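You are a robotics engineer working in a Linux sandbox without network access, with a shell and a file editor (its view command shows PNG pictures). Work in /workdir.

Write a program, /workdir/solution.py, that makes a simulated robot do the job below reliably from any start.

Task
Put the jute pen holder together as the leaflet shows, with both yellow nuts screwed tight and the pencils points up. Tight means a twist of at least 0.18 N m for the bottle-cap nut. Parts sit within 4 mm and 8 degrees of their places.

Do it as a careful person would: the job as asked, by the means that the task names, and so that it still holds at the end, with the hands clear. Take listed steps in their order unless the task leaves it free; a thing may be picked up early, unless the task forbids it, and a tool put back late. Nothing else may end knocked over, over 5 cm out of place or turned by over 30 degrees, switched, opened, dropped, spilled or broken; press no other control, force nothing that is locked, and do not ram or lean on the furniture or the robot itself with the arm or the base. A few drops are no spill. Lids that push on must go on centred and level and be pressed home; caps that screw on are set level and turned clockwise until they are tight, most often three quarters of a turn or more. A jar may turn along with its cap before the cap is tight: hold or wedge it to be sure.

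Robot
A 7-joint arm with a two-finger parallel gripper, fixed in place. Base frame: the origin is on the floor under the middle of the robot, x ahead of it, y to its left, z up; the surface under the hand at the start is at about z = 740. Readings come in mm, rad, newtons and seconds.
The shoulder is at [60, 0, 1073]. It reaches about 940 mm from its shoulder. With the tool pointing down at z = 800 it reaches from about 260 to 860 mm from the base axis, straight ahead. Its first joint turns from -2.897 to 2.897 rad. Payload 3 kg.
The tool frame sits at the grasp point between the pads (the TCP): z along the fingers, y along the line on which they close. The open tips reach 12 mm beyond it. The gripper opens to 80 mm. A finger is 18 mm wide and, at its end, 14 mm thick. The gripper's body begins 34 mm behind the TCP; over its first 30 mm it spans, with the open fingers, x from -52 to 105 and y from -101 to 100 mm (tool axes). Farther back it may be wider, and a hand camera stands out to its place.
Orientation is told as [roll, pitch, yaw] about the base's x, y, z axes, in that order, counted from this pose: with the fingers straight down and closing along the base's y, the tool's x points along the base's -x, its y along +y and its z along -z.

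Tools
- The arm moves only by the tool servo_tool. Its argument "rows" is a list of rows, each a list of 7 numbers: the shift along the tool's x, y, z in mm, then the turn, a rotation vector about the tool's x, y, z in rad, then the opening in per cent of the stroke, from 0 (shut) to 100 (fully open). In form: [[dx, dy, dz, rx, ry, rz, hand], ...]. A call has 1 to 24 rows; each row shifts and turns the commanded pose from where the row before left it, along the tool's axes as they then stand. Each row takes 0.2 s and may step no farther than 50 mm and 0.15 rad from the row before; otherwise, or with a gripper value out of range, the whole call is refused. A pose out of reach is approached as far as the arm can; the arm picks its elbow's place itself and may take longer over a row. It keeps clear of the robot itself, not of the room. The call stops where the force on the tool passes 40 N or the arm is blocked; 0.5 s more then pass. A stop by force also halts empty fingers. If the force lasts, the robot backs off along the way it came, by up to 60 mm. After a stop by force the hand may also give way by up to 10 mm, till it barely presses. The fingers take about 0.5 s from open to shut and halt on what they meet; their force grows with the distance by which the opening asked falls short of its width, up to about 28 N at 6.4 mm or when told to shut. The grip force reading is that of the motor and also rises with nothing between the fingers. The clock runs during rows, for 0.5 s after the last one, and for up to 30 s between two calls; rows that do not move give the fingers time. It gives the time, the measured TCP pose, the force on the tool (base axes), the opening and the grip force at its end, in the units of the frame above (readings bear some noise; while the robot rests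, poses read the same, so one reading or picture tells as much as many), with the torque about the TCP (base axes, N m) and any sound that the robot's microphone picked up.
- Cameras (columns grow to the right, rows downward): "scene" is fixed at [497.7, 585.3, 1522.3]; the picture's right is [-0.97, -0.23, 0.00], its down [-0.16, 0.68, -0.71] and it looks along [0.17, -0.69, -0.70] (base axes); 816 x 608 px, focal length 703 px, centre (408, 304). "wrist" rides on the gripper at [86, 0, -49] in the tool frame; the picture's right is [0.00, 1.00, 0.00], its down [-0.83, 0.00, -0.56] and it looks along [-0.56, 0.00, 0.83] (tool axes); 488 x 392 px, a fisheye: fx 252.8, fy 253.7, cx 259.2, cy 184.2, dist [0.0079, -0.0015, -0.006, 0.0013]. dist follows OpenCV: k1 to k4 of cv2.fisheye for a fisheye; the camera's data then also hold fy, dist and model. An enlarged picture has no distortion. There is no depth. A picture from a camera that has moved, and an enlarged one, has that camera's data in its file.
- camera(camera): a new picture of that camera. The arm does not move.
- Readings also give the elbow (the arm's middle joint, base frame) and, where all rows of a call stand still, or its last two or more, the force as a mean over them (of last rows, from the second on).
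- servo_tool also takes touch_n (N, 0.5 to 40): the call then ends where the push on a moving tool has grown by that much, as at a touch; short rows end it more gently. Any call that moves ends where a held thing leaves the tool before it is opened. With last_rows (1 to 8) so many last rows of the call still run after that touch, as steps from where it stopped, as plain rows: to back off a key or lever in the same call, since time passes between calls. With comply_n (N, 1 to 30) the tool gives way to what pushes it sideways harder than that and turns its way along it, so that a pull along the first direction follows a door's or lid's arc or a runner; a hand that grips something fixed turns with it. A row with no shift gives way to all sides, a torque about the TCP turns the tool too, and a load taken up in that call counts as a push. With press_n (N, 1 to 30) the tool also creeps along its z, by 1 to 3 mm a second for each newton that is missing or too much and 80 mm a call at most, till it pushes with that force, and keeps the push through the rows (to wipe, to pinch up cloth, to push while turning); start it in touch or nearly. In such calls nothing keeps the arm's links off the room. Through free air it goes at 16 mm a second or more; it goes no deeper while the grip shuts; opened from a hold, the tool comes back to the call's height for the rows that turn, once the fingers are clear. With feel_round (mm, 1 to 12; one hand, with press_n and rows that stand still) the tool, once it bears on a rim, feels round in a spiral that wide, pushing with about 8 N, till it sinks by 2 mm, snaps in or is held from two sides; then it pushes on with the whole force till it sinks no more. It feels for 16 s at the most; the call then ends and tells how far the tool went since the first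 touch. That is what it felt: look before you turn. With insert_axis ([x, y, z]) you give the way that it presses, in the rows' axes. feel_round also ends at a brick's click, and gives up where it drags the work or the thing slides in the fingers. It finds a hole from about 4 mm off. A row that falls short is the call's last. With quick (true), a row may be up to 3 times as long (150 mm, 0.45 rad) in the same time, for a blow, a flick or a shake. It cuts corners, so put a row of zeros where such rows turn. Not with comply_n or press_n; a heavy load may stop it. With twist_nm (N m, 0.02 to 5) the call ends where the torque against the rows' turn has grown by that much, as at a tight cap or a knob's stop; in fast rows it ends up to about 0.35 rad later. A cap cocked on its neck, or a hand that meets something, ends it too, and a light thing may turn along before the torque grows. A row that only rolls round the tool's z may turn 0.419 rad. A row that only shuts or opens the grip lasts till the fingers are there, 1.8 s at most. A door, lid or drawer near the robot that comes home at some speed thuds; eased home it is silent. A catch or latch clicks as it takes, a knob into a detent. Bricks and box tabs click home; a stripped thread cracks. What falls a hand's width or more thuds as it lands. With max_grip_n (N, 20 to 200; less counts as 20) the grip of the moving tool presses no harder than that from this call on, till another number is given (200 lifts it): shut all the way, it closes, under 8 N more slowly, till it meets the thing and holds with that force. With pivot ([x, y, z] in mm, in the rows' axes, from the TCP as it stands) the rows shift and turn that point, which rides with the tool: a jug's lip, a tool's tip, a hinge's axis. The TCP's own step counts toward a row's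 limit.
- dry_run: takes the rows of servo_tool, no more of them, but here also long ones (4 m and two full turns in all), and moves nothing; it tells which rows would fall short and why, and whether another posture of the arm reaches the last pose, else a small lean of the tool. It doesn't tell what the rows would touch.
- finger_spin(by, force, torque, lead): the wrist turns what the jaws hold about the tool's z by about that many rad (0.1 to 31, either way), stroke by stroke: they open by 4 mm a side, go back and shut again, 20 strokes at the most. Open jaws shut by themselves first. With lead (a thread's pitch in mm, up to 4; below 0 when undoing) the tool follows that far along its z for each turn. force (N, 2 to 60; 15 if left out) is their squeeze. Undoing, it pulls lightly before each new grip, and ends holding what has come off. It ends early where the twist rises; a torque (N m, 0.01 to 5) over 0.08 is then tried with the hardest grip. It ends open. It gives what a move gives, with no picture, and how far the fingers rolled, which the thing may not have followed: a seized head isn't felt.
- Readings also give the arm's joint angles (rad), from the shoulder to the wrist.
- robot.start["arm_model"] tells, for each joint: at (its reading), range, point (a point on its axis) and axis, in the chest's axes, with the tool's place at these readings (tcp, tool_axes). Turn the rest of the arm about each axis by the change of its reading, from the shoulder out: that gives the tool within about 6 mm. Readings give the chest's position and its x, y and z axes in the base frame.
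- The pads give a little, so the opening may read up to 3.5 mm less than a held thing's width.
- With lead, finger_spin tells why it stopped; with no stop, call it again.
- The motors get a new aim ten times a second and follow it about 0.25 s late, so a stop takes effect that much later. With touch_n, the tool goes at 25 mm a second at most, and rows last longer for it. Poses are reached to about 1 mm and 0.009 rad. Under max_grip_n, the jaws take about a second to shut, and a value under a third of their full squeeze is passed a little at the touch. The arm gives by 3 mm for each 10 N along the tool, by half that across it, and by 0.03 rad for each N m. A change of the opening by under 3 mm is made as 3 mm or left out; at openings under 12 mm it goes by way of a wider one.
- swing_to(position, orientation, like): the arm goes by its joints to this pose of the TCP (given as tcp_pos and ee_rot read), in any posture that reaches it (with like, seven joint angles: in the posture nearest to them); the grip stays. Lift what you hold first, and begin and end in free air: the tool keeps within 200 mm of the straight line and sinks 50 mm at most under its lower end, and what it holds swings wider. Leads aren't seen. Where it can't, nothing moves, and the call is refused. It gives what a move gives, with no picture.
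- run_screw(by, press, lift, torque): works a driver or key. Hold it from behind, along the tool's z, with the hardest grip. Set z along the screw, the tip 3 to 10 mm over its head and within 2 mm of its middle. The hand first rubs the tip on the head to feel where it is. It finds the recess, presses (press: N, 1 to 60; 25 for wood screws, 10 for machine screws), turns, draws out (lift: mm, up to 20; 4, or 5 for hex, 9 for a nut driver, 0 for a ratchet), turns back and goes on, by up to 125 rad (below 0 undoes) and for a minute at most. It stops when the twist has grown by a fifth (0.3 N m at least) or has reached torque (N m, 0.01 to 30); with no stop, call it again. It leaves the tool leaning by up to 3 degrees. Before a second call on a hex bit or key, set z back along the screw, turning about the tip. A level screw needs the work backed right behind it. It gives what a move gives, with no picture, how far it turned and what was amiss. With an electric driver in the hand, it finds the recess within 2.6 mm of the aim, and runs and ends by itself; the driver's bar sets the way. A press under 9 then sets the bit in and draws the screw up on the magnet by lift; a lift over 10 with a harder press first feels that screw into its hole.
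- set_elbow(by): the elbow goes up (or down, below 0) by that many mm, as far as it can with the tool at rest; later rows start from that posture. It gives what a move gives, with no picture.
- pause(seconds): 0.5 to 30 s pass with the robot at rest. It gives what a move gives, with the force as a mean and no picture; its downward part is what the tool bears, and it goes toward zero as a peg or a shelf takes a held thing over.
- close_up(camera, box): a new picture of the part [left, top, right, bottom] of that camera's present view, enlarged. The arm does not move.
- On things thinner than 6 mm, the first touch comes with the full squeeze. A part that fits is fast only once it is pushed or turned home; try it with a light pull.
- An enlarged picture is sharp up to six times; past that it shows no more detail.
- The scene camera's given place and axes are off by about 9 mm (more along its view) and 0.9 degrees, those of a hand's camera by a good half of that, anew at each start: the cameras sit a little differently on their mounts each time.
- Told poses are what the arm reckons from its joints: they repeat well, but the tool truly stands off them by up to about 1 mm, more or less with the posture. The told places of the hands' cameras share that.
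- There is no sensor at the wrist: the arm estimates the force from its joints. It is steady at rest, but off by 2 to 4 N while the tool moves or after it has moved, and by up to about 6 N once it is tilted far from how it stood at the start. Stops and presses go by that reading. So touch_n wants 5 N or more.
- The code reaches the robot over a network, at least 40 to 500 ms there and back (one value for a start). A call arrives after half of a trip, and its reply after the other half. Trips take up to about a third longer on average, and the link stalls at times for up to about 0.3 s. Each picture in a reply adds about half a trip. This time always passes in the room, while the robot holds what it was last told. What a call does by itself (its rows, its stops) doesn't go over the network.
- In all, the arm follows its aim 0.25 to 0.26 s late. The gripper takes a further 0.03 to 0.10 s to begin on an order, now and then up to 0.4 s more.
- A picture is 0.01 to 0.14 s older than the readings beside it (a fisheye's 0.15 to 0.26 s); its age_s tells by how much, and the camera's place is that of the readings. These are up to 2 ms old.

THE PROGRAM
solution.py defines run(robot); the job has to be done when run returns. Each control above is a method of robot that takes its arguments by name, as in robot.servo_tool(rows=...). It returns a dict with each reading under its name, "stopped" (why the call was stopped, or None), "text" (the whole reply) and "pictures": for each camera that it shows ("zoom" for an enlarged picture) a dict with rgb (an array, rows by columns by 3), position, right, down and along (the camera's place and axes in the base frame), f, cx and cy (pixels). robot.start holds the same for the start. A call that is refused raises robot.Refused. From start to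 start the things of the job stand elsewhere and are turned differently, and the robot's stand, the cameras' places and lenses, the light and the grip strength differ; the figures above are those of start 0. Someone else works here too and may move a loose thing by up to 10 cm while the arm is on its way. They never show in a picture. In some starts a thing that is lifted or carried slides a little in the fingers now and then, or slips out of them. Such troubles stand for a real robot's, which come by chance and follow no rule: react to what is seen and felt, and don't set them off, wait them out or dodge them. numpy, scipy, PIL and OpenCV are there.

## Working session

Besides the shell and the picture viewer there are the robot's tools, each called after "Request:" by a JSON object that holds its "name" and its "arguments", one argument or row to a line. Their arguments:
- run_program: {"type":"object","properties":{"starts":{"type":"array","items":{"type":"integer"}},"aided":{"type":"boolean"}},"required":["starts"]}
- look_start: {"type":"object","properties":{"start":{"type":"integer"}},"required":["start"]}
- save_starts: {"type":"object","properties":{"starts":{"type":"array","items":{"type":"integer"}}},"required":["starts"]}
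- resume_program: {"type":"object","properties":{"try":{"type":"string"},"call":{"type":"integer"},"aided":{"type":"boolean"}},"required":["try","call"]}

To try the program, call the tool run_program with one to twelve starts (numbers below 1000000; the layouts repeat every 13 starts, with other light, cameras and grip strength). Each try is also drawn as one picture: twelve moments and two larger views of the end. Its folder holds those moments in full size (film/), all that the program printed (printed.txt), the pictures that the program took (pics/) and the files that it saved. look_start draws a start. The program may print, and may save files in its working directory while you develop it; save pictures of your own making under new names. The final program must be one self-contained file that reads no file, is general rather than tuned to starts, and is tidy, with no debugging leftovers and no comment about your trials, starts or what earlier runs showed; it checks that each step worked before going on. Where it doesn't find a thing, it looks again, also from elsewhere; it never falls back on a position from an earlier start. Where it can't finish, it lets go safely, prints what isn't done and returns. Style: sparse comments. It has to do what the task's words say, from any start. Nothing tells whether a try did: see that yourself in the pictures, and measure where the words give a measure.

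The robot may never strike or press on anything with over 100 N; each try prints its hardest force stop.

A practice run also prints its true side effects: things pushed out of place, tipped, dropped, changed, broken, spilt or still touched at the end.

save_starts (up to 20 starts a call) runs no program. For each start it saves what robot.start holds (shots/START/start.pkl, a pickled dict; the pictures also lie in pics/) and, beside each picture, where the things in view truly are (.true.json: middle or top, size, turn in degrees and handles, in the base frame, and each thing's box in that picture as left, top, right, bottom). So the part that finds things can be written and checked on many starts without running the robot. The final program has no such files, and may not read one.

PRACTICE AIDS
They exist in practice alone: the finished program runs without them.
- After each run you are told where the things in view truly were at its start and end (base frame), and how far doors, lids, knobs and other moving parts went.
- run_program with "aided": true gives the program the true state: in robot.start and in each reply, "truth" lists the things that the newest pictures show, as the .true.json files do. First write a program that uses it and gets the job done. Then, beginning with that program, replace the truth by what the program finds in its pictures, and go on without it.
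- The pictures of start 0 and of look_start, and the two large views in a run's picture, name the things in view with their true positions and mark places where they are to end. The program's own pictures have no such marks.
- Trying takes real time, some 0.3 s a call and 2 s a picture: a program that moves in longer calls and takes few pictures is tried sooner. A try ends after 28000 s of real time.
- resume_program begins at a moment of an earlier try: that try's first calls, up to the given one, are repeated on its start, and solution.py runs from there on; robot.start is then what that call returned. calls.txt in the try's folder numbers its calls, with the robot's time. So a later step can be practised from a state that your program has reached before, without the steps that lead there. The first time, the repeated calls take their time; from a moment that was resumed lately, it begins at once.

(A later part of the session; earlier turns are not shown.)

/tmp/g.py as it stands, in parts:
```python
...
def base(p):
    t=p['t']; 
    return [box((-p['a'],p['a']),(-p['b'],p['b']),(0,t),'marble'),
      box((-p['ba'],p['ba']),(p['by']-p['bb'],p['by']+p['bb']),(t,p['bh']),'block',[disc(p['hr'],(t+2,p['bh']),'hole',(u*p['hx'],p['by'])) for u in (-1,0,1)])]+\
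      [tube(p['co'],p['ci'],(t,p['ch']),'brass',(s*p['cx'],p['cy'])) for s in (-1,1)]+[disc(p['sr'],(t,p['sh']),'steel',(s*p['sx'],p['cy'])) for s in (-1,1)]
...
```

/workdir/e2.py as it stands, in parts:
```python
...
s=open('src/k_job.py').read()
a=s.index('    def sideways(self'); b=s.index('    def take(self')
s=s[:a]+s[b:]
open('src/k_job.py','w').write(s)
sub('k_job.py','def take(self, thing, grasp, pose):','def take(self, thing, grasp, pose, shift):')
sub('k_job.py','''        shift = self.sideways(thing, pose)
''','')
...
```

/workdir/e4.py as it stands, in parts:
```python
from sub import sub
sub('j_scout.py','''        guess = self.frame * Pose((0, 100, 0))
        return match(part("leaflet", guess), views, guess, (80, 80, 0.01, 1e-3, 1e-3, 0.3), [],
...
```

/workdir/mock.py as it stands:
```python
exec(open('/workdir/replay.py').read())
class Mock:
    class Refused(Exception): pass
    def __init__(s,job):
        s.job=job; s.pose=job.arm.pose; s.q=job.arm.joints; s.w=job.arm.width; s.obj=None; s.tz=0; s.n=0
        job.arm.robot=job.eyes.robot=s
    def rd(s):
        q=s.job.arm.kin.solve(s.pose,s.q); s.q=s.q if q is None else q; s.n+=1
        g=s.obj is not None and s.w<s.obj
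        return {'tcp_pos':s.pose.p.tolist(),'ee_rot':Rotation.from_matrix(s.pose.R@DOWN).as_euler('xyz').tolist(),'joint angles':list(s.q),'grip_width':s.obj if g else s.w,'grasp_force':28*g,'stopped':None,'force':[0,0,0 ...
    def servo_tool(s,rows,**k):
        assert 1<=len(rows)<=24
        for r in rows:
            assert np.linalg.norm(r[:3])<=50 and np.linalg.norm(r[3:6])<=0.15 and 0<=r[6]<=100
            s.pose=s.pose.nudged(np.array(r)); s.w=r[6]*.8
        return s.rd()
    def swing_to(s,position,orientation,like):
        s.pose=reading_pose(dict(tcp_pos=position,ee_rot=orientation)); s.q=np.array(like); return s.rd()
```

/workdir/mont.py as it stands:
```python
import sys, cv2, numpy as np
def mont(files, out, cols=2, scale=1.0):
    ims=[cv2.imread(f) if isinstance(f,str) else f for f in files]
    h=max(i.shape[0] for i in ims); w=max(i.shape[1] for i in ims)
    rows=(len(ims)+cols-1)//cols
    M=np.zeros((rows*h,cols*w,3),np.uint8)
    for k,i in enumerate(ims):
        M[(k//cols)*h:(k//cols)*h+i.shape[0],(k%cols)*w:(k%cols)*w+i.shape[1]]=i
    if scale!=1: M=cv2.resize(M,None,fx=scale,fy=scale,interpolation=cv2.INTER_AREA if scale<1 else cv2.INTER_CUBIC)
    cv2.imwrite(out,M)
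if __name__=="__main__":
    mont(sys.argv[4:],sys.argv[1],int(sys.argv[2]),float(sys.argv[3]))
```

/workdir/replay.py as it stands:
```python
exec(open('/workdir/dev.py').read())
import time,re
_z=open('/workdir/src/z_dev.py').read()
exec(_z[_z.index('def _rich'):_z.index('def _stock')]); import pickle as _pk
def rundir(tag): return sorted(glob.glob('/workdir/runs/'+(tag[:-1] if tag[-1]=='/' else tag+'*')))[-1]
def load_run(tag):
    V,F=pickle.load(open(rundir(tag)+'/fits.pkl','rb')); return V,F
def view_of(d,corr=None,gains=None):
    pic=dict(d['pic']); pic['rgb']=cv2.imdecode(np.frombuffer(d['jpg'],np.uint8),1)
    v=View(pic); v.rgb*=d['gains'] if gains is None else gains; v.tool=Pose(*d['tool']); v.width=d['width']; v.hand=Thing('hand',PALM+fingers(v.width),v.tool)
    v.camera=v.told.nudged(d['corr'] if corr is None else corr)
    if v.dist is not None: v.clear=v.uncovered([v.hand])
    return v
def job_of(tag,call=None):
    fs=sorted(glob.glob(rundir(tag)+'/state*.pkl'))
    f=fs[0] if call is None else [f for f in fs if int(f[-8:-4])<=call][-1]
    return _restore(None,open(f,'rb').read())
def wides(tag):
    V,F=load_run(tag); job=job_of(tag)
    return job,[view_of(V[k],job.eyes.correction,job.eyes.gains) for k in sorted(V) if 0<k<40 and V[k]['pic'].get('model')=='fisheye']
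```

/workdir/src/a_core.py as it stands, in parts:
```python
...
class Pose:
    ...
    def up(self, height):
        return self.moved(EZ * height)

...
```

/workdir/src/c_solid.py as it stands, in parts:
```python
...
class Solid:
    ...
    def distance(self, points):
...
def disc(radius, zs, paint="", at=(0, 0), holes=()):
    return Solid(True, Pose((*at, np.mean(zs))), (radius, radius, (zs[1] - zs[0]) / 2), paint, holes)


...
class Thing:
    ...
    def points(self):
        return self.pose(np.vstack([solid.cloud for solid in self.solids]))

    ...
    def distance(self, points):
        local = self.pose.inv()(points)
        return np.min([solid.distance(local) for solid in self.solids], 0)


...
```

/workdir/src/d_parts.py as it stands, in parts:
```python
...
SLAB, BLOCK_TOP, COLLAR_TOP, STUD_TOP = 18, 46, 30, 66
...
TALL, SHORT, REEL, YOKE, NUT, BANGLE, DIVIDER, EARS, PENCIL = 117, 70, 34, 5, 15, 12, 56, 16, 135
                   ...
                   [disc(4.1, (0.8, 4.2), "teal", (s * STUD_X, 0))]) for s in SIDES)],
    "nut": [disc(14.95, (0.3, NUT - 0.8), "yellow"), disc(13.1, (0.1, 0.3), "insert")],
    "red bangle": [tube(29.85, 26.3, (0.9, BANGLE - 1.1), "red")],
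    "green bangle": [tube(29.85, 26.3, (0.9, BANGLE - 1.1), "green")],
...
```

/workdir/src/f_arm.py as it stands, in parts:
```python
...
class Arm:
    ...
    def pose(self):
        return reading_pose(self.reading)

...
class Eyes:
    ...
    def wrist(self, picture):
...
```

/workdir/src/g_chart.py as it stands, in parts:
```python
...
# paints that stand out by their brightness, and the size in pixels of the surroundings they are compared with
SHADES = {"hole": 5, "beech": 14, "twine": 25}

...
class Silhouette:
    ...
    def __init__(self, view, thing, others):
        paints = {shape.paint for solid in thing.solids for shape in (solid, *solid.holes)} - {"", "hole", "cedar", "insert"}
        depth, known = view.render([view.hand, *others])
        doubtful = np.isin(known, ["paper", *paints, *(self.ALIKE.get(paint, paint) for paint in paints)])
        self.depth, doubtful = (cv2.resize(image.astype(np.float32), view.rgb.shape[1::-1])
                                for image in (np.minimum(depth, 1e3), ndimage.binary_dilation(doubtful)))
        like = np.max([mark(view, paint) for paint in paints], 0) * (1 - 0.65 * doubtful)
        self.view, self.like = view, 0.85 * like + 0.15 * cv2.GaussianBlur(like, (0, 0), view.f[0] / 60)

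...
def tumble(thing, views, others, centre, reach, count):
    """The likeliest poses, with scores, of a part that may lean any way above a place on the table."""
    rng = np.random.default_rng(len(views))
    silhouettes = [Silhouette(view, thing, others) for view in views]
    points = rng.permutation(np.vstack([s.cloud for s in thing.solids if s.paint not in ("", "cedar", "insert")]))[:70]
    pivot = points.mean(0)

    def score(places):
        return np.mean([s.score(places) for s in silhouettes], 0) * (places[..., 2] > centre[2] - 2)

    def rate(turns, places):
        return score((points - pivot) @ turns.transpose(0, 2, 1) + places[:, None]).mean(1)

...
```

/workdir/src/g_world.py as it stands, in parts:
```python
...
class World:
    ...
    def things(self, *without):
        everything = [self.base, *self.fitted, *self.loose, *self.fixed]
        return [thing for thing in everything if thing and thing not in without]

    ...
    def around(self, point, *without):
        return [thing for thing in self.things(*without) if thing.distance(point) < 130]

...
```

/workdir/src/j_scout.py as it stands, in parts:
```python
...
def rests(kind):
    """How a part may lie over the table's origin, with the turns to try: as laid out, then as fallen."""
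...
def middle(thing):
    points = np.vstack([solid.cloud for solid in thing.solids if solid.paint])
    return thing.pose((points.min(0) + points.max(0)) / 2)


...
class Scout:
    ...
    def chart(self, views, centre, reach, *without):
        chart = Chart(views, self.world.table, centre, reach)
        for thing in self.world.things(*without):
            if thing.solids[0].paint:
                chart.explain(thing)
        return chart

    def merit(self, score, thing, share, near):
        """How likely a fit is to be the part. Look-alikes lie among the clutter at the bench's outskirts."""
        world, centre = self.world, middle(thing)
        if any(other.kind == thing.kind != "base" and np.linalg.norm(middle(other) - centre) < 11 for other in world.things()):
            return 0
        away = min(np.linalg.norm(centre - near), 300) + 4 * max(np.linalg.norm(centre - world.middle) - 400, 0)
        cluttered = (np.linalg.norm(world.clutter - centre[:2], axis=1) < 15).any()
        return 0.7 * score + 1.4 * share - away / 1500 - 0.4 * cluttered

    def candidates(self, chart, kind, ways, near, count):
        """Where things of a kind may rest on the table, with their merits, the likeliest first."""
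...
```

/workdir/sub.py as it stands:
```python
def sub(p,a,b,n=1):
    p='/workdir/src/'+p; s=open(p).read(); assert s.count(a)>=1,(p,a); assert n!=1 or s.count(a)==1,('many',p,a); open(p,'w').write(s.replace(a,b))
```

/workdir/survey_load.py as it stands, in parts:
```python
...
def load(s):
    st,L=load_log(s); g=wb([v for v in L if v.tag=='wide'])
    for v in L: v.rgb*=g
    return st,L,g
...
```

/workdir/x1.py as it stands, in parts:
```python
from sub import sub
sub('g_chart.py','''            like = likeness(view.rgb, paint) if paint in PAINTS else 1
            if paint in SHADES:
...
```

```bash
cd /workdir && python an.py 024_start67 | grep "^ *[0-9]* nut" | cut -c1-700; grep -n "candidates" runs/024_start73/log.txt | head -8 | cut -c1-250; ls runs/024_start73/pics | sed -n '/^37/,/^41/p' | tr '\n' ' '; ls runs/024_start69/pics | sed -n '/^23/,/^26/p' | tr '\n' ' '; python - <<'EOF'
import glob,cv2
from mont import mont
fs=[f for f in sorted(glob.glob('runs/024_start73/pics/*wrist.png')) if 378<=int(f.split('/')[-1].split('_')[0])<=400][:6]+[f for f in sorted(glob.glob('runs/024_start69/pics/*wrist.png')) if 238<=int(f.split('/')[-1].split('_')[0])<=260][:3]
print(fs); mont([cv2.imread(f) for f in fs],'v/a.png',3,1.1)
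EOF
```

```text
 282 nut            c0.1+0.0 t-10 rm12.0 sl 195: 100 |put c0.0 rm3.8 l0: 91 b92 98 b80 93 > low60.0 97 True
 363 nut            c0.1+0.0 t-10 rm12.0 sl 234: 100 |put c0.1 rm7.6 l0: <stopped: stopped in row 5: the held thing left the tool; the commanded> <SOUND heard: thud> <!!! SETBACK the nut slipped out>
 376 nut            <SEARCH nut [463.09 308.63 906.09]> 19 <CONFIRM False nut [708.9  47.3 755. ] tilt 90 TRUTH [([608.0, 182.0, 804.0], -67.0, 0)]> 38(e4.6) <CONFIRM False nut [632.3 169.1 755. ] tilt 90 TRUTH [([608.0, 182.0, 804.0], -67.0, 0)]> <!!! SETBACK the nut is not to be found>
 422 nut            <SEARCH nut [463.09 308.63 906.09]> 9 <CONFIRM False nut [713.2  71.1 755. ] tilt 90 TRUTH [([608.0, 182.0, 804.0], -67.0, 0)]> 75 <CONFIRM True nut [303.8 170.6 747.8] tilt 180 TRUTH [([608.0, 182.0, 804.0], -67.0, 0)]> False
 444 nut            STOPOVER c3.9+2.6 t54 rm2.5 sl 198: 99 99 |put c14.7 rm5.9 l4: <FORCED drop nut from 94> <!!! SETBACK the nut slipped out>
 461 nut            <SEARCH nut [344.27 321.16 830.45]> 98 <CONFIRM True nut [433.5 357.4 746.1] tilt 0 TRUTH [([608.0, 182.0, 804.0], -67.0, 0)]> False
 476 nut            c0.1+0.0 t-10 rm12.0 sl 242: 100 |put c0.4 rm7.2 l0: 94 b91 98 b99 84 > low59.3 93 True
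70:[  80  138.0]     candidates short can [(1.67, [596, 484, 775]), (0.86, [649, 388, 765]), (0.57, [677, 385, 765]), (0.56, [608, 489, 765]), (0.55, [574, 472, 765])] TRUTH [([596.0, 483.0, 775.0], -36.0, 0)]
95:[ 114  186.2]     candidates short can [(1.73, [595, 483, 775]), (0.91, [649, 388, 765]), (0.66, [570, 471, 765]), (0.55, [608, 489, 765]), (0.46, [669, 386, 765])] TRUTH [([595.0, 482.0, 775.0], -37.0, 0)]
168:[ 178  278.0]     candidates tall can [(1.62, [430, 422, 799]), (0.7, [460, 442, 765]), (0.64, [437, 427, 765]), (0.63, [409, 409, 765]), (0.3, [667, 367, 765])] TRUTH [([430.0, 422.0, 798.0], -8.0, 0)]
258:[ 235  361.7]     candidates reel [(1.06, [465, -143, 753]), (0.37, [187, 191, 757]), (0.37, [674, -12, 753]), (0.29, [711, 14, 757]), (0.25, [677, -49, 753])] TRUTH [([702.0, 475.0, 757.0], -173.0, 0), ([464.0, -144.0, 754.0], 97.0, 90)]
348:[ 317  491.8]     candidates yoke [(1.79, [714, 184, 758]), (1.29, [720, 186, 742]), (0.53, [689, 241, 758]), (0.47, [721, 248, 758]), (0.46, [730, 121, 758])] TRUTH [([713.0, 183.0, 758.0], -85.0, 0)]
438:[ 384  594.5]     candidates nut [(0.54, [742, -46, 747]), (0.53, [734, -4, 755]), (0.53, [740, -65, 755]), (0.51, [735, -5, 747]), (0.39, [730, 21, 755])] TRUTH [([404.0, 349.0, 747.0], -31.0, 0)]
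439:[ 388  600.8]     candidates nut [(0.54, [730, 18, 755]), (0.53, [735, -10, 755]), (0.48, [747, -57, 755]), (0.34, [737, -17, 747]), (0.23, [730, 21, 747])] TRUTH [([404.0, 349.0, 747.0], -31.0, 0)]
440:[ 392  609.0]     candidates nut [(0.47, [738, 15, 747]), (0.43, [741, 18, 755]), (0.41, [738, -26, 755]), (0.28, [740, -64, 755]), (0.0, [403, 350, 747])] TRUTH [([404.0, 349.0, 747.0], -31.0, 0)]
379_zoom.json 379_zoom.png 381_zoom.json 381_zoom.png 385_zoom.json 385_zoom.png 388_zoom.json 388_zoom.png 392_zoom.json 392_zoom.png 393_zoom.json 393_zoom.png 397_zoom.json 397_zoom.png 402_zoom.json 402_zoom.png 407_zoom.json 407_zoom.png 424_wrist.json 424_wrist.png 426_wrist.json 426_wrist.png 430_wrist.json 430_wrist.png 435_wrist.json 435_wrist.png 439_wrist.json 439_wrist.png 443_wrist.json 443_wrist.png 447_wrist.json 447_wrist.png 450_wrist.json 450_wrist.png 454_wrist.json 454_wrist.png 456_wrist.json 456_wrist.png 460_zoom.json 460_zoom.png 464_zoom.json 464_zoom.png 468_zoom.json 468_zoom.png 473_zoom.json 473_zoom.png 477_zoom.json 477_zoom.png 481_zoom.json 481_zoom.png 485_wrist.json 485_wrist.png 489_zoom.json 489_zoom.png 494_zoom.json 494_zoom.png 498_wrist.json 498_wrist.png 502_wrist.json 502_wrist.png 506_wrist.json 506_wrist.png 510_wrist.json 510_wrist.png 515_zoom.json 515_zoom.png 519_zoom.json 519_zoom.png 523_zoom.json 523_zoom.png 533_zoom.json 533_zoom.png 535_zoom.json 535_zoom.png 540_zoom.json 540_zoom.png 545_zoom.json 545_zoom.png 549_zoom.json 549_zoom.png 600_zoom.json 600_zoom.png 601_zoom.json 601_zoom.png 607_zoom.json 607_zoom.png 612_wrist.json 612_wrist.png 614_wrist.json 614_wrist.png 616_wrist.json 616_wrist.png 618_wrist.json 618_wrist.png 622_zoom.json 622_zoom.png 626_zoom.json 626_zoom.png 630_zoom.json 630_zoom.png 634_zoom.json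 634_zoom.png 639_wrist.json 639_wrist.png 641_wrist.json 641_wrist.png 645_wrist.json 645_wrist.png 649_wrist.json 649_wrist.png 653_wrist.json 653_wrist.png 655_wrist.json 655_wrist.png 657_wrist.json 657_wrist.png 659_wrist.json 659_wrist.png 664_zoom.json 664_zoom.png 668_zoom.json 668_zoom.png 672_zoom.json 672_zoom.png 676_zoom.json 676_zoom.png 680_zoom.json 680_zoom.png 684_zoom.json 684_zoom.png 688_wrist.json 688_wrist.png 690_wrist.json 690_wrist.png 695_zoom.json 695_zoom.png 699_zoom.json 699_zoom.png 703_wrist.json 703_wrist.png 707_wrist.json 707_wrist.png 711_wrist.json 711_wrist.png 713_wrist.json 713_wrist.png 715_wrist.json 715_wrist.png 717_wrist.json 717_wrist.png 721_zoom.json 721_zoom.png 726_zoom.json 726_zoom.png 730_zoom.json 730_zoom.png 734_zoom.json 734_zoom.png 738_zoom.json 738_zoom.png 742_zoom.json 742_zoom.png 746_wrist.json 746_wrist.png 748_wrist.json 748_wrist.png 752_zoom.json 752_zoom.png 756_zoom.json 756_zoom.png 761_wrist.json 761_wrist.png 765_wrist.json 765_wrist.png 769_wrist.json 769_wrist.png 771_wrist.json 771_wrist.png 773_wrist.json 773_wrist.png 775_wrist.json 775_wrist.png 779_zoom.json 779_zoom.png 783_zoom.json 783_zoom.png 788_zoom.json 788_zoom.png 792_zoom.json 792_zoom.png 796_zoom.json 796_zoom.png 800_zoom.json 800_zoom.png 804_wrist.json 804_wrist.png 806_wrist.json 806_wrist.png 810_zoom.json 810_zoom.png 814_zoom.json 814_zoom.png 819_wrist.json 819_wrist.png 823_zoom.json 823_zoom.png 827_zoom.json 827_zoom.png 831_wrist.json 831_wrist.png 835_wrist.json 835_wrist.png 837_wrist.json 837_wrist.png 839_wrist.json 839_wrist.png 843_zoom.json 843_zoom.png 847_zoom.json 847_zoom.png 851_wrist.json 851_wrist.png 856_zoom.json 856_zoom.png 860_zoom.json 860_zoom.png 864_zoom.json 864_zoom.png 868_zoom.json 868_zoom.png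 872_zoom.json 872_zoom.png 876_zoom.json 876_zoom.png 880_wrist.json 880_wrist.png 882_wrist.json 882_wrist.png 887_zoom.json 887_zoom.png 891_zoom.json 891_zoom.png 895_wrist.json 895_wrist.png 899_wrist.json 899_wrist.png 903_wrist.json 903_wrist.png 905_wrist.json 905_wrist.png 907_wrist.json 907_wrist.png 911_zoom.json 911_zoom.png 915_zoom.json 915_zoom.png 919_zoom.json 919_zoom.png 923_zoom.json 923_zoom.png 927_wrist.json 927_wrist.png 932_zoom.json 932_zoom.png 936_zoom.json 936_zoom.png 940_zoom.json 940_zoom.png 944_zoom.json 944_zoom.png 948_zoom.json 948_zoom.png 952_zoom.json 952_zoom.png 956_wrist.json 956_wrist.png 958_wrist.json 958_wrist.png 962_zoom.json 962_zoom.png 966_zoom.json 966_zoom.png 970_zoom.json 970_zoom.png 974_zoom.json 974_zoom.png 979_wrist.json 979_wrist.png 983_wrist.json 983_wrist.png 987_wrist.json 987_wrist.png 989_wrist.json 989_wrist.png 991_wrist.json 991_wrist.png 993_wrist.json 993_wrist.png 997_zoom.json 997_zoom.png 230_zoom.json 230_zoom.png 233_zoom.json 233_zoom.png 237_zoom.json 237_zoom.png 239_zoom.json 239_zoom.png 243_zoom.json 243_zoom.png 244_zoom.json 244_zoom.png 249_zoom.json 249_zoom.png 254_zoom.json 254_zoom.png 258_zoom.json 258_zoom.png 276_wrist.json 276_wrist.png 278_wrist.json 278_wrist.png 282_zoom.json 282_zoom.png 286_zoom.json 286_zoom.png 291_zoom.json 291_zoom.png 295_zoom.json 295_zoom.png 299_wrist.json 299_wrist.png 304_wrist.json 304_wrist.png 306_wrist.json 306_wrist.png 308_wrist.json 308_wrist.png 313_wrist.json 313_wrist.png 317_wrist.json 317_wrist.png 321_wrist.json 321_wrist.png 323_wrist.json 323_wrist.png 328_zoom.json 328_zoom.png 332_zoom.json 332_zoom.png 336_zoom.json 336_zoom.png 340_zoom.json 340_zoom.png 345_zoom.json 345_zoom.png 349_zoom.json 349_zoom.png 353_wrist.json 353_wrist.png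 357_wrist.json 357_wrist.png 360_wrist.json 360_wrist.png 364_zoom.json 364_zoom.png 368_zoom.json 368_zoom.png 372_zoom.json 372_zoom.png 378_zoom.json 378_zoom.png 388_zoom.json 388_zoom.png 390_zoom.json 390_zoom.png 394_zoom.json 394_zoom.png 400_zoom.json 400_zoom.png 404_zoom.json 404_zoom.png 459_zoom.json 459_zoom.png 460_zoom.json 460_zoom.png 466_zoom.json 466_zoom.png 472_zoom.json 472_zoom.png 477_zoom.json 477_zoom.png 488_zoom.json 488_zoom.png 490_zoom.json 490_zoom.png 501_zoom.json 501_zoom.png 503_zoom.json 503_zoom.png 507_zoom.json 507_zoom.png 512_zoom.json 512_zoom.png 518_zoom.json 518_zoom.png 612_zoom.json 612_zoom.png 613_zoom.json 613_zoom.png 618_zoom.json 618_zoom.png 633_wrist.json 633_wrist.png 635_wrist.json 635_wrist.png 639_zoom.json 639_zoom.png 643_zoom.json 643_zoom.png 647_zoom.json 647_zoom.png 657_zoom.json 657_zoom.png 659_zoom.json 659_zoom.png 664_zoom.json 664_zoom.png 670_zoom.json 670_zoom.png 675_zoom.json 675_zoom.png 689_wrist.json 689_wrist.png 691_wrist.json 691_wrist.png 695_zoom.json 695_zoom.png 699_zoom.json 699_zoom.png 704_zoom.json 704_zoom.png 714_zoom.json 714_zoom.png 716_zoom.json 716_zoom.png 720_zoom.json 720_zoom.png 726_zoom.json 726_zoom.png 731_zoom.json 731_zoom.png 732_zoom.json 732_zoom.png 736_zoom.json 736_zoom.png 751_wrist.json 751_wrist.png 753_wrist.json 753_wrist.png 757_zoom.json 757_zoom.png 761_zoom.json 761_zoom.png 765_zoom.json 765_zoom.png 775_zoom.json 775_zoom.png 777_zoom.json 777_zoom.png 781_zoom.json 781_zoom.png 787_zoom.json 787_zoom.png 793_zoom.json 793_zoom.png 803_zoom.json 803_zoom.png 805_zoom.json 805_zoom.png 809_zoom.json 809_zoom.png 815_zoom.json 815_zoom.png 820_zoom.json 820_zoom.png 826_zoom.json 826_zoom.png 831_zoom.json 831_zoom.png 842_zoom.json 842_zoom.png 852_zoom.json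 852_zoom.png 854_zoom.json 854_zoom.png 858_zoom.json 858_zoom.png 864_zoom.json 864_zoom.png 869_zoom.json 869_zoom.png 882_zoom.json 882_zoom.png 884_zoom.json 884_zoom.png 889_zoom.json 889_zoom.png 891_zoom.json 891_zoom.png 895_zoom.json 895_zoom.png 901_zoom.json 901_zoom.png 903_zoom.json 903_zoom.png 913_zoom.json 913_zoom.png 915_zoom.json 915_zoom.png 919_zoom.json 919_zoom.png 925_zoom.json 925_zoom.png 929_zoom.json 929_zoom.png 940_zoom.json 940_zoom.png 942_zoom.json 942_zoom.png 946_zoom.json 946_zoom.png 952_zoom.json 952_zoom.png 956_zoom.json 956_zoom.png 966_zoom.json 966_zoom.png 968_zoom.json 968_zoom.png 972_zoom.json 972_zoom.png 979_zoom.json 979_zoom.png []Traceback (most recent call last):
  File "<stdin>", line 4, in <module>
  File "/workdir/mont.py", line 4, in mont
    h=max(i.shape[0] for i in ims); w=max(i.shape[1] for i in ims)
ValueError: max() iterable argument is empty
```

View /workdir/v/a.png

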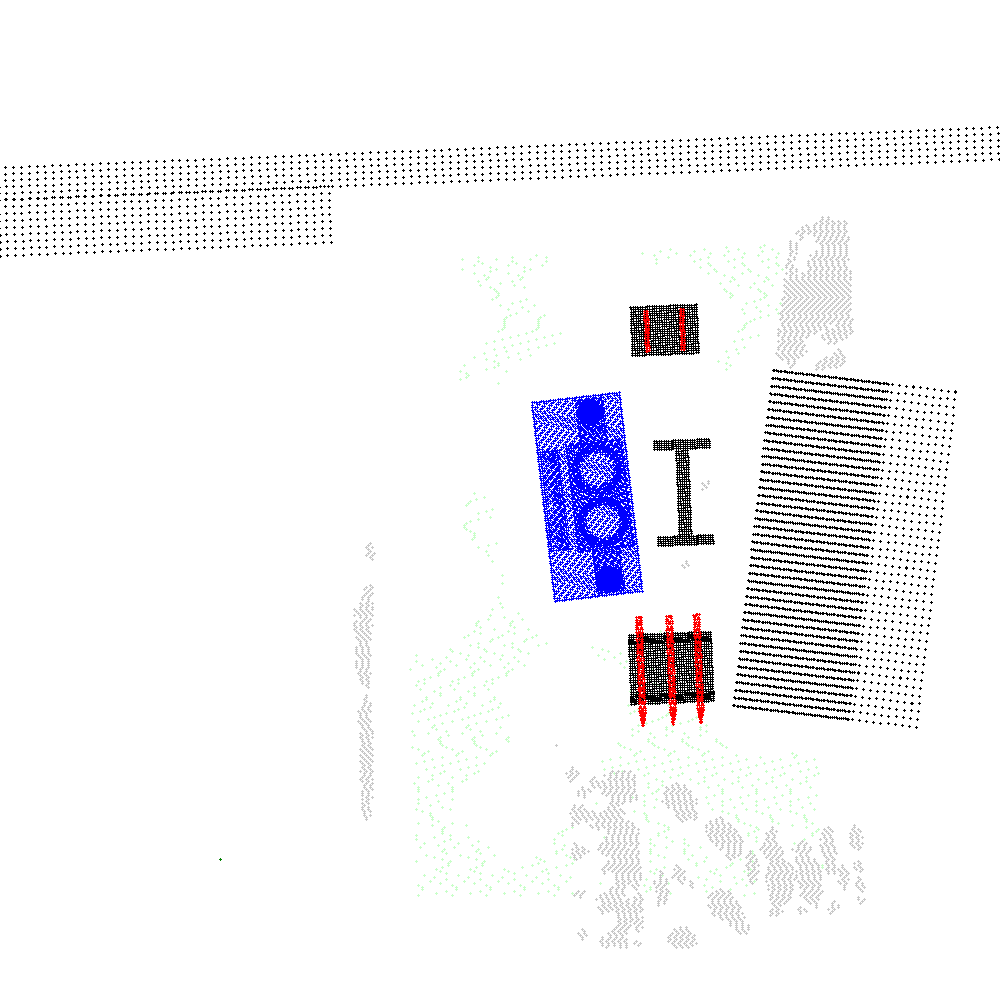

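```bash
cd /workdir && cat > wd.py <<'EOF'
import sys,pickle,cv2,numpy as np
from mont import mont
n=int(sys.argv[1]); k=float(sys.argv[2]); ims=[]
for a in sys.argv[3:]:
    if 'start' in a: V,_=pickle.load(open(f'runs/{a}/fits.pkl','rb')); continue
    z=a[0]=='z'; lo,hi=map(int,a.strip('z').split('-'))
    for c in sorted(V):
        if lo<=c<=hi and (V[c]['pic'].get('model')=='fisheye')!=z:
            im=cv2.imdecode(np.frombuffer(V[c]['jpg'],np.uint8),1)[...,::-1].copy(); cv2.putText(im,str(c),(4,16),0,.6,(255,0,255),2); ims.append(im)
mont(ims,'v/a.png',n,k)
EOF
python wd.py 3 1.0 024_start73 378-406 024_start69 238-246
```

```text
(no output)
```

View /workdir/v/a.png

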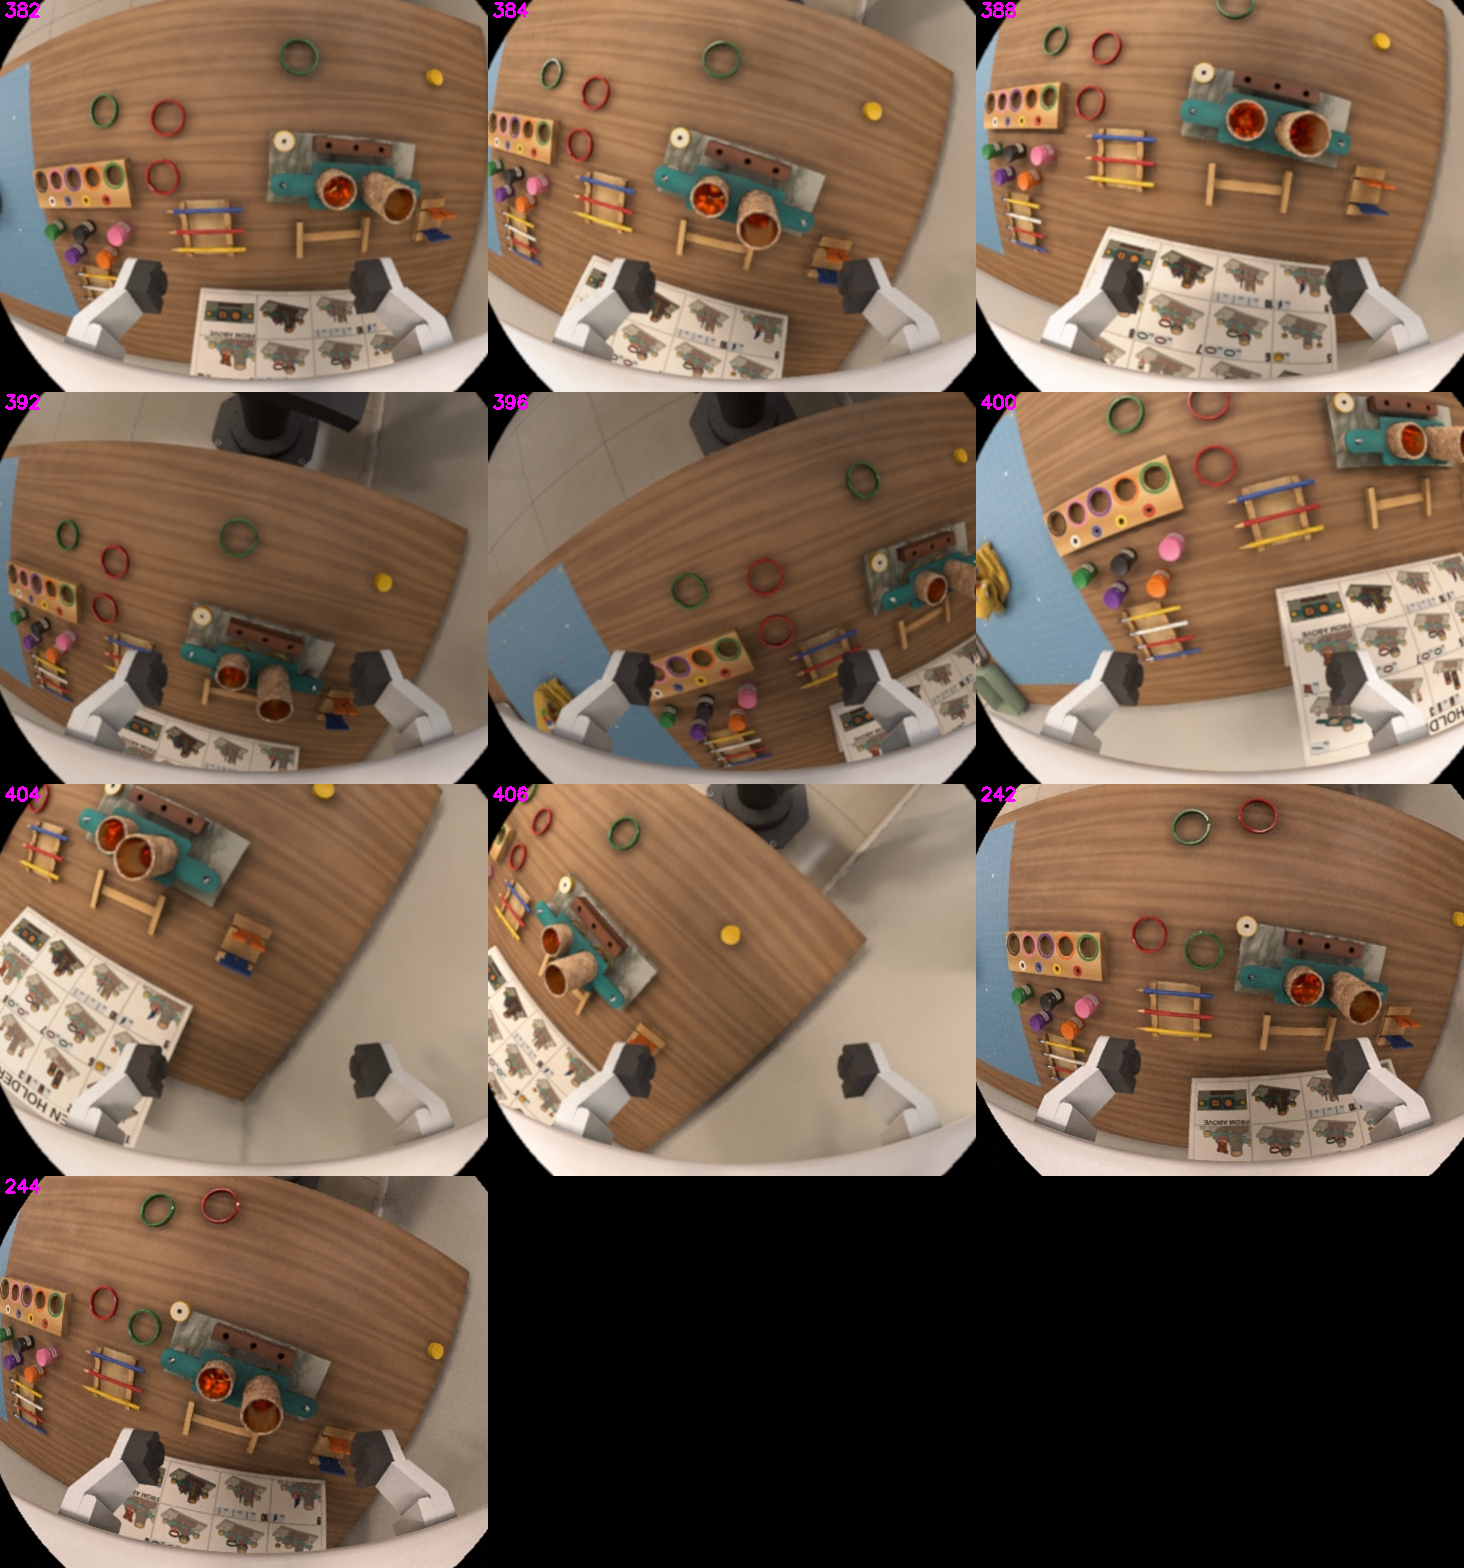

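```bash
cd /workdir && python wd.py 3 0.8 024_start69 z322-332 z415-425 024_start67 z440-452; cat > t_srch.py <<'EOF'
exec(open('/workdir/mock.py').read())
for r,c,tr in (('024_start73',378,None),('024_start69',238,(514.9,435.5)),('024_start67',376,(303.8,170.6))):
    job=job_of(r+'/',c); V,_=load_run(r+'/'); sc=job.scout; w=job.world; near=np.r_[middle(job.astray)[:2],w.table]
    views=[view_of(V[k]) for k in sorted(V) if k>c and V[k]['pic'].get('model')=='fisheye'][:8]
    for n in (2,3,4,5):
        vs=views[:n][-3:]; kind=job.astray.kind
        a=sc.candidates(sc.chart(vs,near,330),kind,rests(kind),near,5)
        b=sc.candidates(sc.chart(vs,w.base.pose.p,150,w.base),kind,[(p.up(SLAB),y) for p,y in rests(kind)],near,3)
        b=[x for x in b if w.base.distance(x[1].points()).min()<2]
        f=lambda L:[(round(float(m),2),middle(t).round().astype(int).tolist(),round(t.pose.R[2,2])) for m,t in L[:3]]
        print(r,n,f(a),'|',f(b))
EOF
export OMP_NUM_THREADS=1; python t_srch.py
```

```text
024_start73 2 [(0.58, [742, -40, 747], 1), (0.54, [736, -8, 747], 1), (0.53, [734, -3, 755], 0)] | [(0.13, [574, 170, 766], -1), (0.13, [636, 113, 766], -1), (0.12, [571, 213, 766], -1)]
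024_start73 3 [(0.52, [730, 17, 755], 0), (0.47, [735, -14, 755], 0), (0.45, [740, -60, 755], 0)] | [(0.15, [634, 106, 766], -1), (0.14, [636, 78, 766], -1), (0.14, [629, 293, 766], -1)]
024_start73 4 [(0.64, [732, 17, 755], 0), (0.56, [736, -17, 755], 0), (0.55, [747, -55, 755], 0)] | [(0.18, [634, 106, 766], -1), (0.16, [635, 78, 766], -1), (0.13, [629, 293, 766], -1)]
024_start73 5 [(0.65, [732, 17, 755], 0), (0.43, [749, -68, 747], 1), (0.42, [742, -65, 755], 0)] | [(0.21, [574, 179, 766], -1), (0.17, [633, 105, 766], -1), (0.14, [629, 290, 766], -1)]
024_start69 2 [(0.6, [689, 502, 755], 0), (0.6, [729, 457, 748], 1), (0.48, [727, 457, 755], 0)] | [(0.24, [514, 438, 766], -1), (0.16, [479, 543, 766], -1), (0.13, [464, 566, 766], -1)]
024_start69 3 [(0.61, [689, 502, 755], 0), (0.58, [741, 436, 755], 0), (0.55, [731, 456, 748], 1)] | [(0.24, [514, 438, 766], -1), (0.15, [479, 543, 766], -1), (0.13, [463, 565, 766], -1)]
024_start69 4 [(0.54, [742, 435, 755], 0), (0.53, [694, 501, 755], 0), (0.46, [749, 436, 748], 1)] | [(0.31, [513, 437, 766], -1), (0.2, [473, 554, 766], -1), (0.14, [535, 498, 766], -1)]
024_start69 5 [(0.5, [689, 502, 755], 0), (0.46, [743, 434, 755], 0), (0.42, [750, 437, 748], 1)] | [(0.29, [514, 435, 766], -1), (0.22, [476, 555, 766], -1), (0.13, [584, 490, 766], -1)]
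024_start67 2 [(0.48, [305, 172, 748], -1), (0.43, [709, 49, 755], 0), (0.35, [704, -17, 755], 0)] | [(0.62, [621, 161, 773], 0), (0.42, [634, 159, 765], 1), (0.17, [600, 291, 766], -1)]
024_start67 3 [(0.64, [635, 167, 755], 0), (0.45, [711, 6, 747], 1), (0.45, [643, 167, 747], 1)] | [(0.94, [626, 172, 765], 1), (0.44, [621, 311, 765], 1), (0.21, [626, 171, 773], 0)]
024_start67 4 [(0.69, [637, 164, 755], 0), (0.43, [703, -17, 755], 0), (0.42, [707, 30, 755], 0)] | [(0.45, [634, 162, 765], 1), (0.26, [622, 167, 773], 0), (0.17, [601, 287, 766], -1)]
024_start67 5 [(0.39, [714, 24, 747], 1), (0.38, [303, 173, 748], -1), (0.31, [703, -17, 755], 0)] | [(0.19, [632, 172, 766], -1), (0.18, [620, 164, 773], 0), (0.11, [638, 201, 766], -1)]
```

View /workdir/v/a.png

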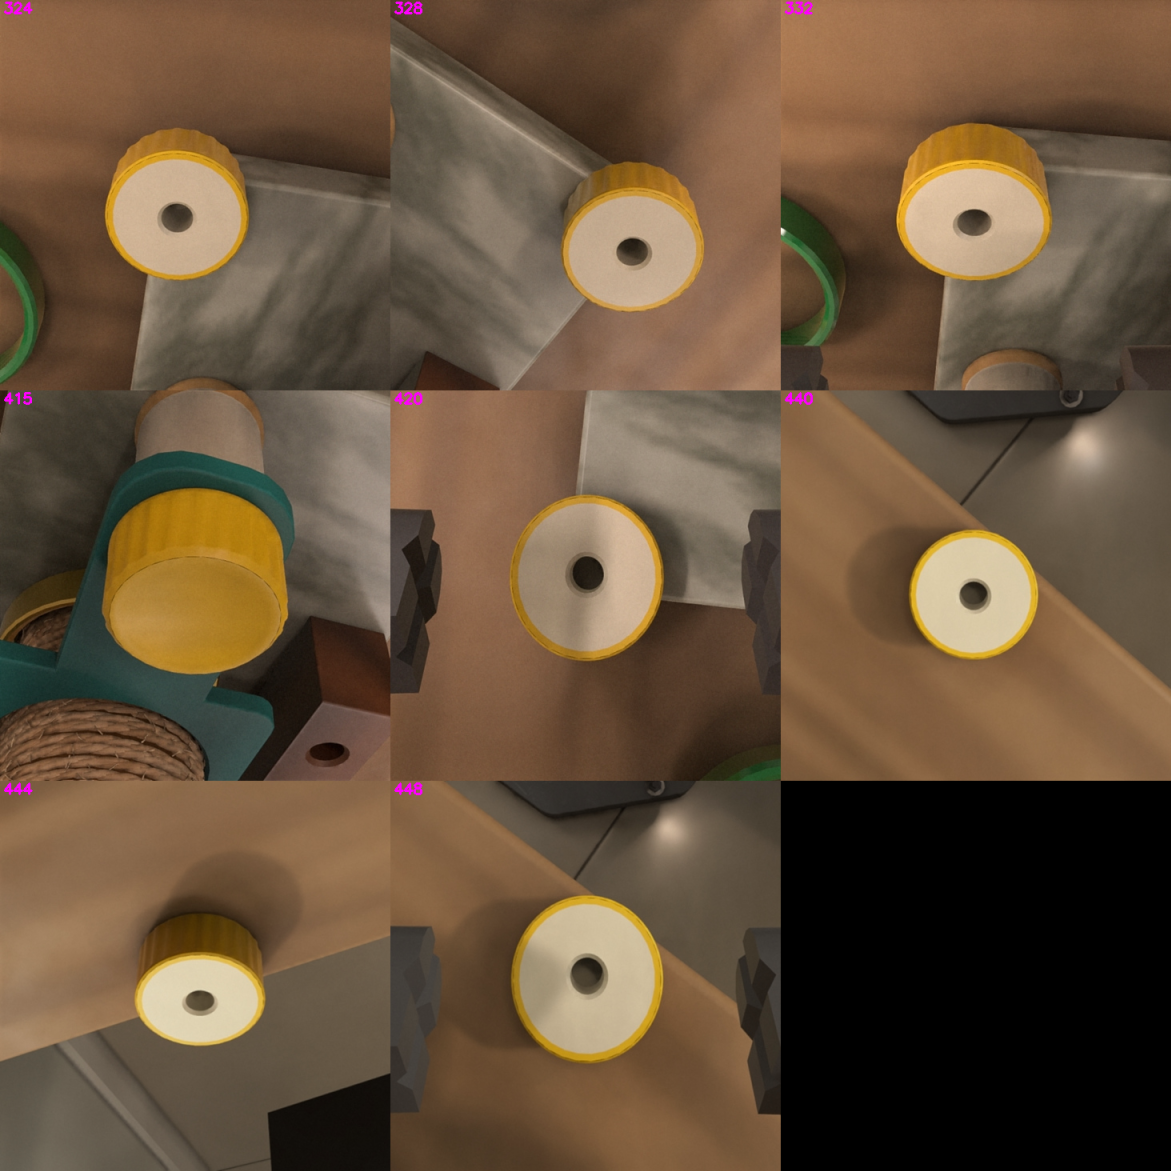

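```bash
cd /workdir && cat > e5.py <<'EOF'
from sub import sub
sub('d_parts.py','''    "nut": [disc(14.95, (0.3, NUT - 0.8), "yellow"), disc(13.1, (0.1, 0.3), "insert")],
''','''    "nut": [disc(14.95, (0.3, NUT - 0.8), "yellow"), disc(14.9, (0.29, 0.3), "rim"),
            disc(13.1, (0.28, 0.29), "insert"), disc(3.2, (0.27, 0.28), "hole")],
''')
sub('g_chart.py','SHADES = {"hole": 5, "beech": 14, "twine": 25}','SHADES = {"hole": 5, "beech": 14, "insert": 14, "twine": 25}\nDETAILS = {"", "hole", "cedar", "rim", "insert"}')
sub('g_chart.py',' - {"", "hole", "cedar", "insert"}',' - DETAILS')
sub('g_chart.py','if s.paint not in ("", "cedar", "insert")','if s.paint not in DETAILS')
sub('j_scout.py','''        if any(other.kind == thing.kind != "base" and np.linalg.norm(middle(other) - centre) < 11 for other in world.things()):
            return 0
''','''        others = [other for other in world.around(centre, *world.fixed) if thing.kind != "base"]
        if any(other.kind == thing.kind and np.linalg.norm(middle(other) - centre) < 11 for other in others):
            return 0
        overlap = -min([0] + [thing.distance(other.points()).min() + 3 for other in others])
''')
sub('j_scout.py','- away / 1500 - 0.4 * cluttered','- away / 1500 - 0.4 * cluttered - min(0.1 * overlap, 0.4)')
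EOF
python e5.py; export OMP_NUM_THREADS=1; python t_srch.py
```

```text
024_start73 2 [(0.58, [742, -40, 747], 1), (0.54, [736, -8, 747], 1), (0.48, [746, -67, 747], 1)] | [(1.11, [553, 79, 766], -1), (0.24, [548, 142, 766], -1), (0.22, [544, 231, 766], -1)]
024_start73 3 [(0.42, [732, 17, 755], 0), (0.38, [836, -207, 755], 0), (0.34, [747, -65, 747], 1)] | [(1.17, [553, 79, 766], -1), (0.15, [548, 142, 766], -1), (0.15, [546, 185, 766], -1)]
024_start73 4 [(0.44, [740, 12, 747], 1), (0.42, [271, 152, 748], -1), (0.27, [746, -70, 747], 1)] | [(1.13, [553, 79, 766], -1), (0.07, [589, 289, 766], -1)]
024_start73 5 [(0.6, [750, -7, 755], 0), (0.46, [740, 14, 747], 1), (0.43, [271, 152, 748], -1)] | [(1.18, [553, 79, 766], -1), (0.28, [646, 260, 766], -1), (0.06, [540, 124, 766], -1)]
024_start69 2 [(0.6, [729, 457, 748], 1), (0.46, [652, 686, 748], -1), (0.46, [193, 721, 755], 0)] | [(1.28, [515, 436, 766], -1)]
024_start69 3 [(0.52, [693, 501, 755], 0), (0.52, [731, 456, 748], 1), (0.42, [520, 432, 748], -1)] | [(1.19, [514, 436, 766], -1), (0.06, [448, 543, 766], -1)]
024_start69 4 [(0.64, [291, 299, 748], -1), (0.46, [749, 436, 748], 1), (0.42, [524, 437, 748], -1)] | [(1.24, [515, 437, 766], -1), (0.34, [507, 447, 773], 0)]
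024_start69 5 [(0.4, [750, 437, 748], 1), (0.38, [731, 457, 748], 1), (0.3, [691, 501, 755], 0)] | [(1.26, [514, 437, 766], -1), (-0.19, [503, 629, 766], -1)]
024_start67 2 [(1.34, [305, 171, 748], -1), (1.06, [710, 48, 755], 0), (0.52, [689, 308, 748], -1)] | [(0.75, [677, 303, 766], -1), (0.55, [622, 166, 773], 0), (0.42, [634, 159, 765], 1)]
024_start67 3 [(1.3, [305, 171, 748], -1), (0.7, [689, 308, 748], -1), (0.52, [631, 170, 755], 0)] | [(0.61, [673, 301, 766], -1), (0.61, [626, 172, 765], 1), (0.57, [622, 168, 773], 0)]
024_start67 4 [(1.25, [304, 171, 748], -1), (0.46, [717, 86, 755], 0), (0.43, [704, -14, 755], 0)] | [(0.45, [634, 162, 765], 1), (0.31, [602, 313, 773], 0), (0.22, [549, 244, 766], -1)]
024_start67 5 [(1.22, [304, 172, 748], -1), (0.39, [714, 24, 747], 1), (0.38, [707, -18, 755], 0)] | [(0.09, [622, 165, 773], 0), (0.05, [647, 394, 766], -1), (0.05, [549, 244, 766], -1)]
```

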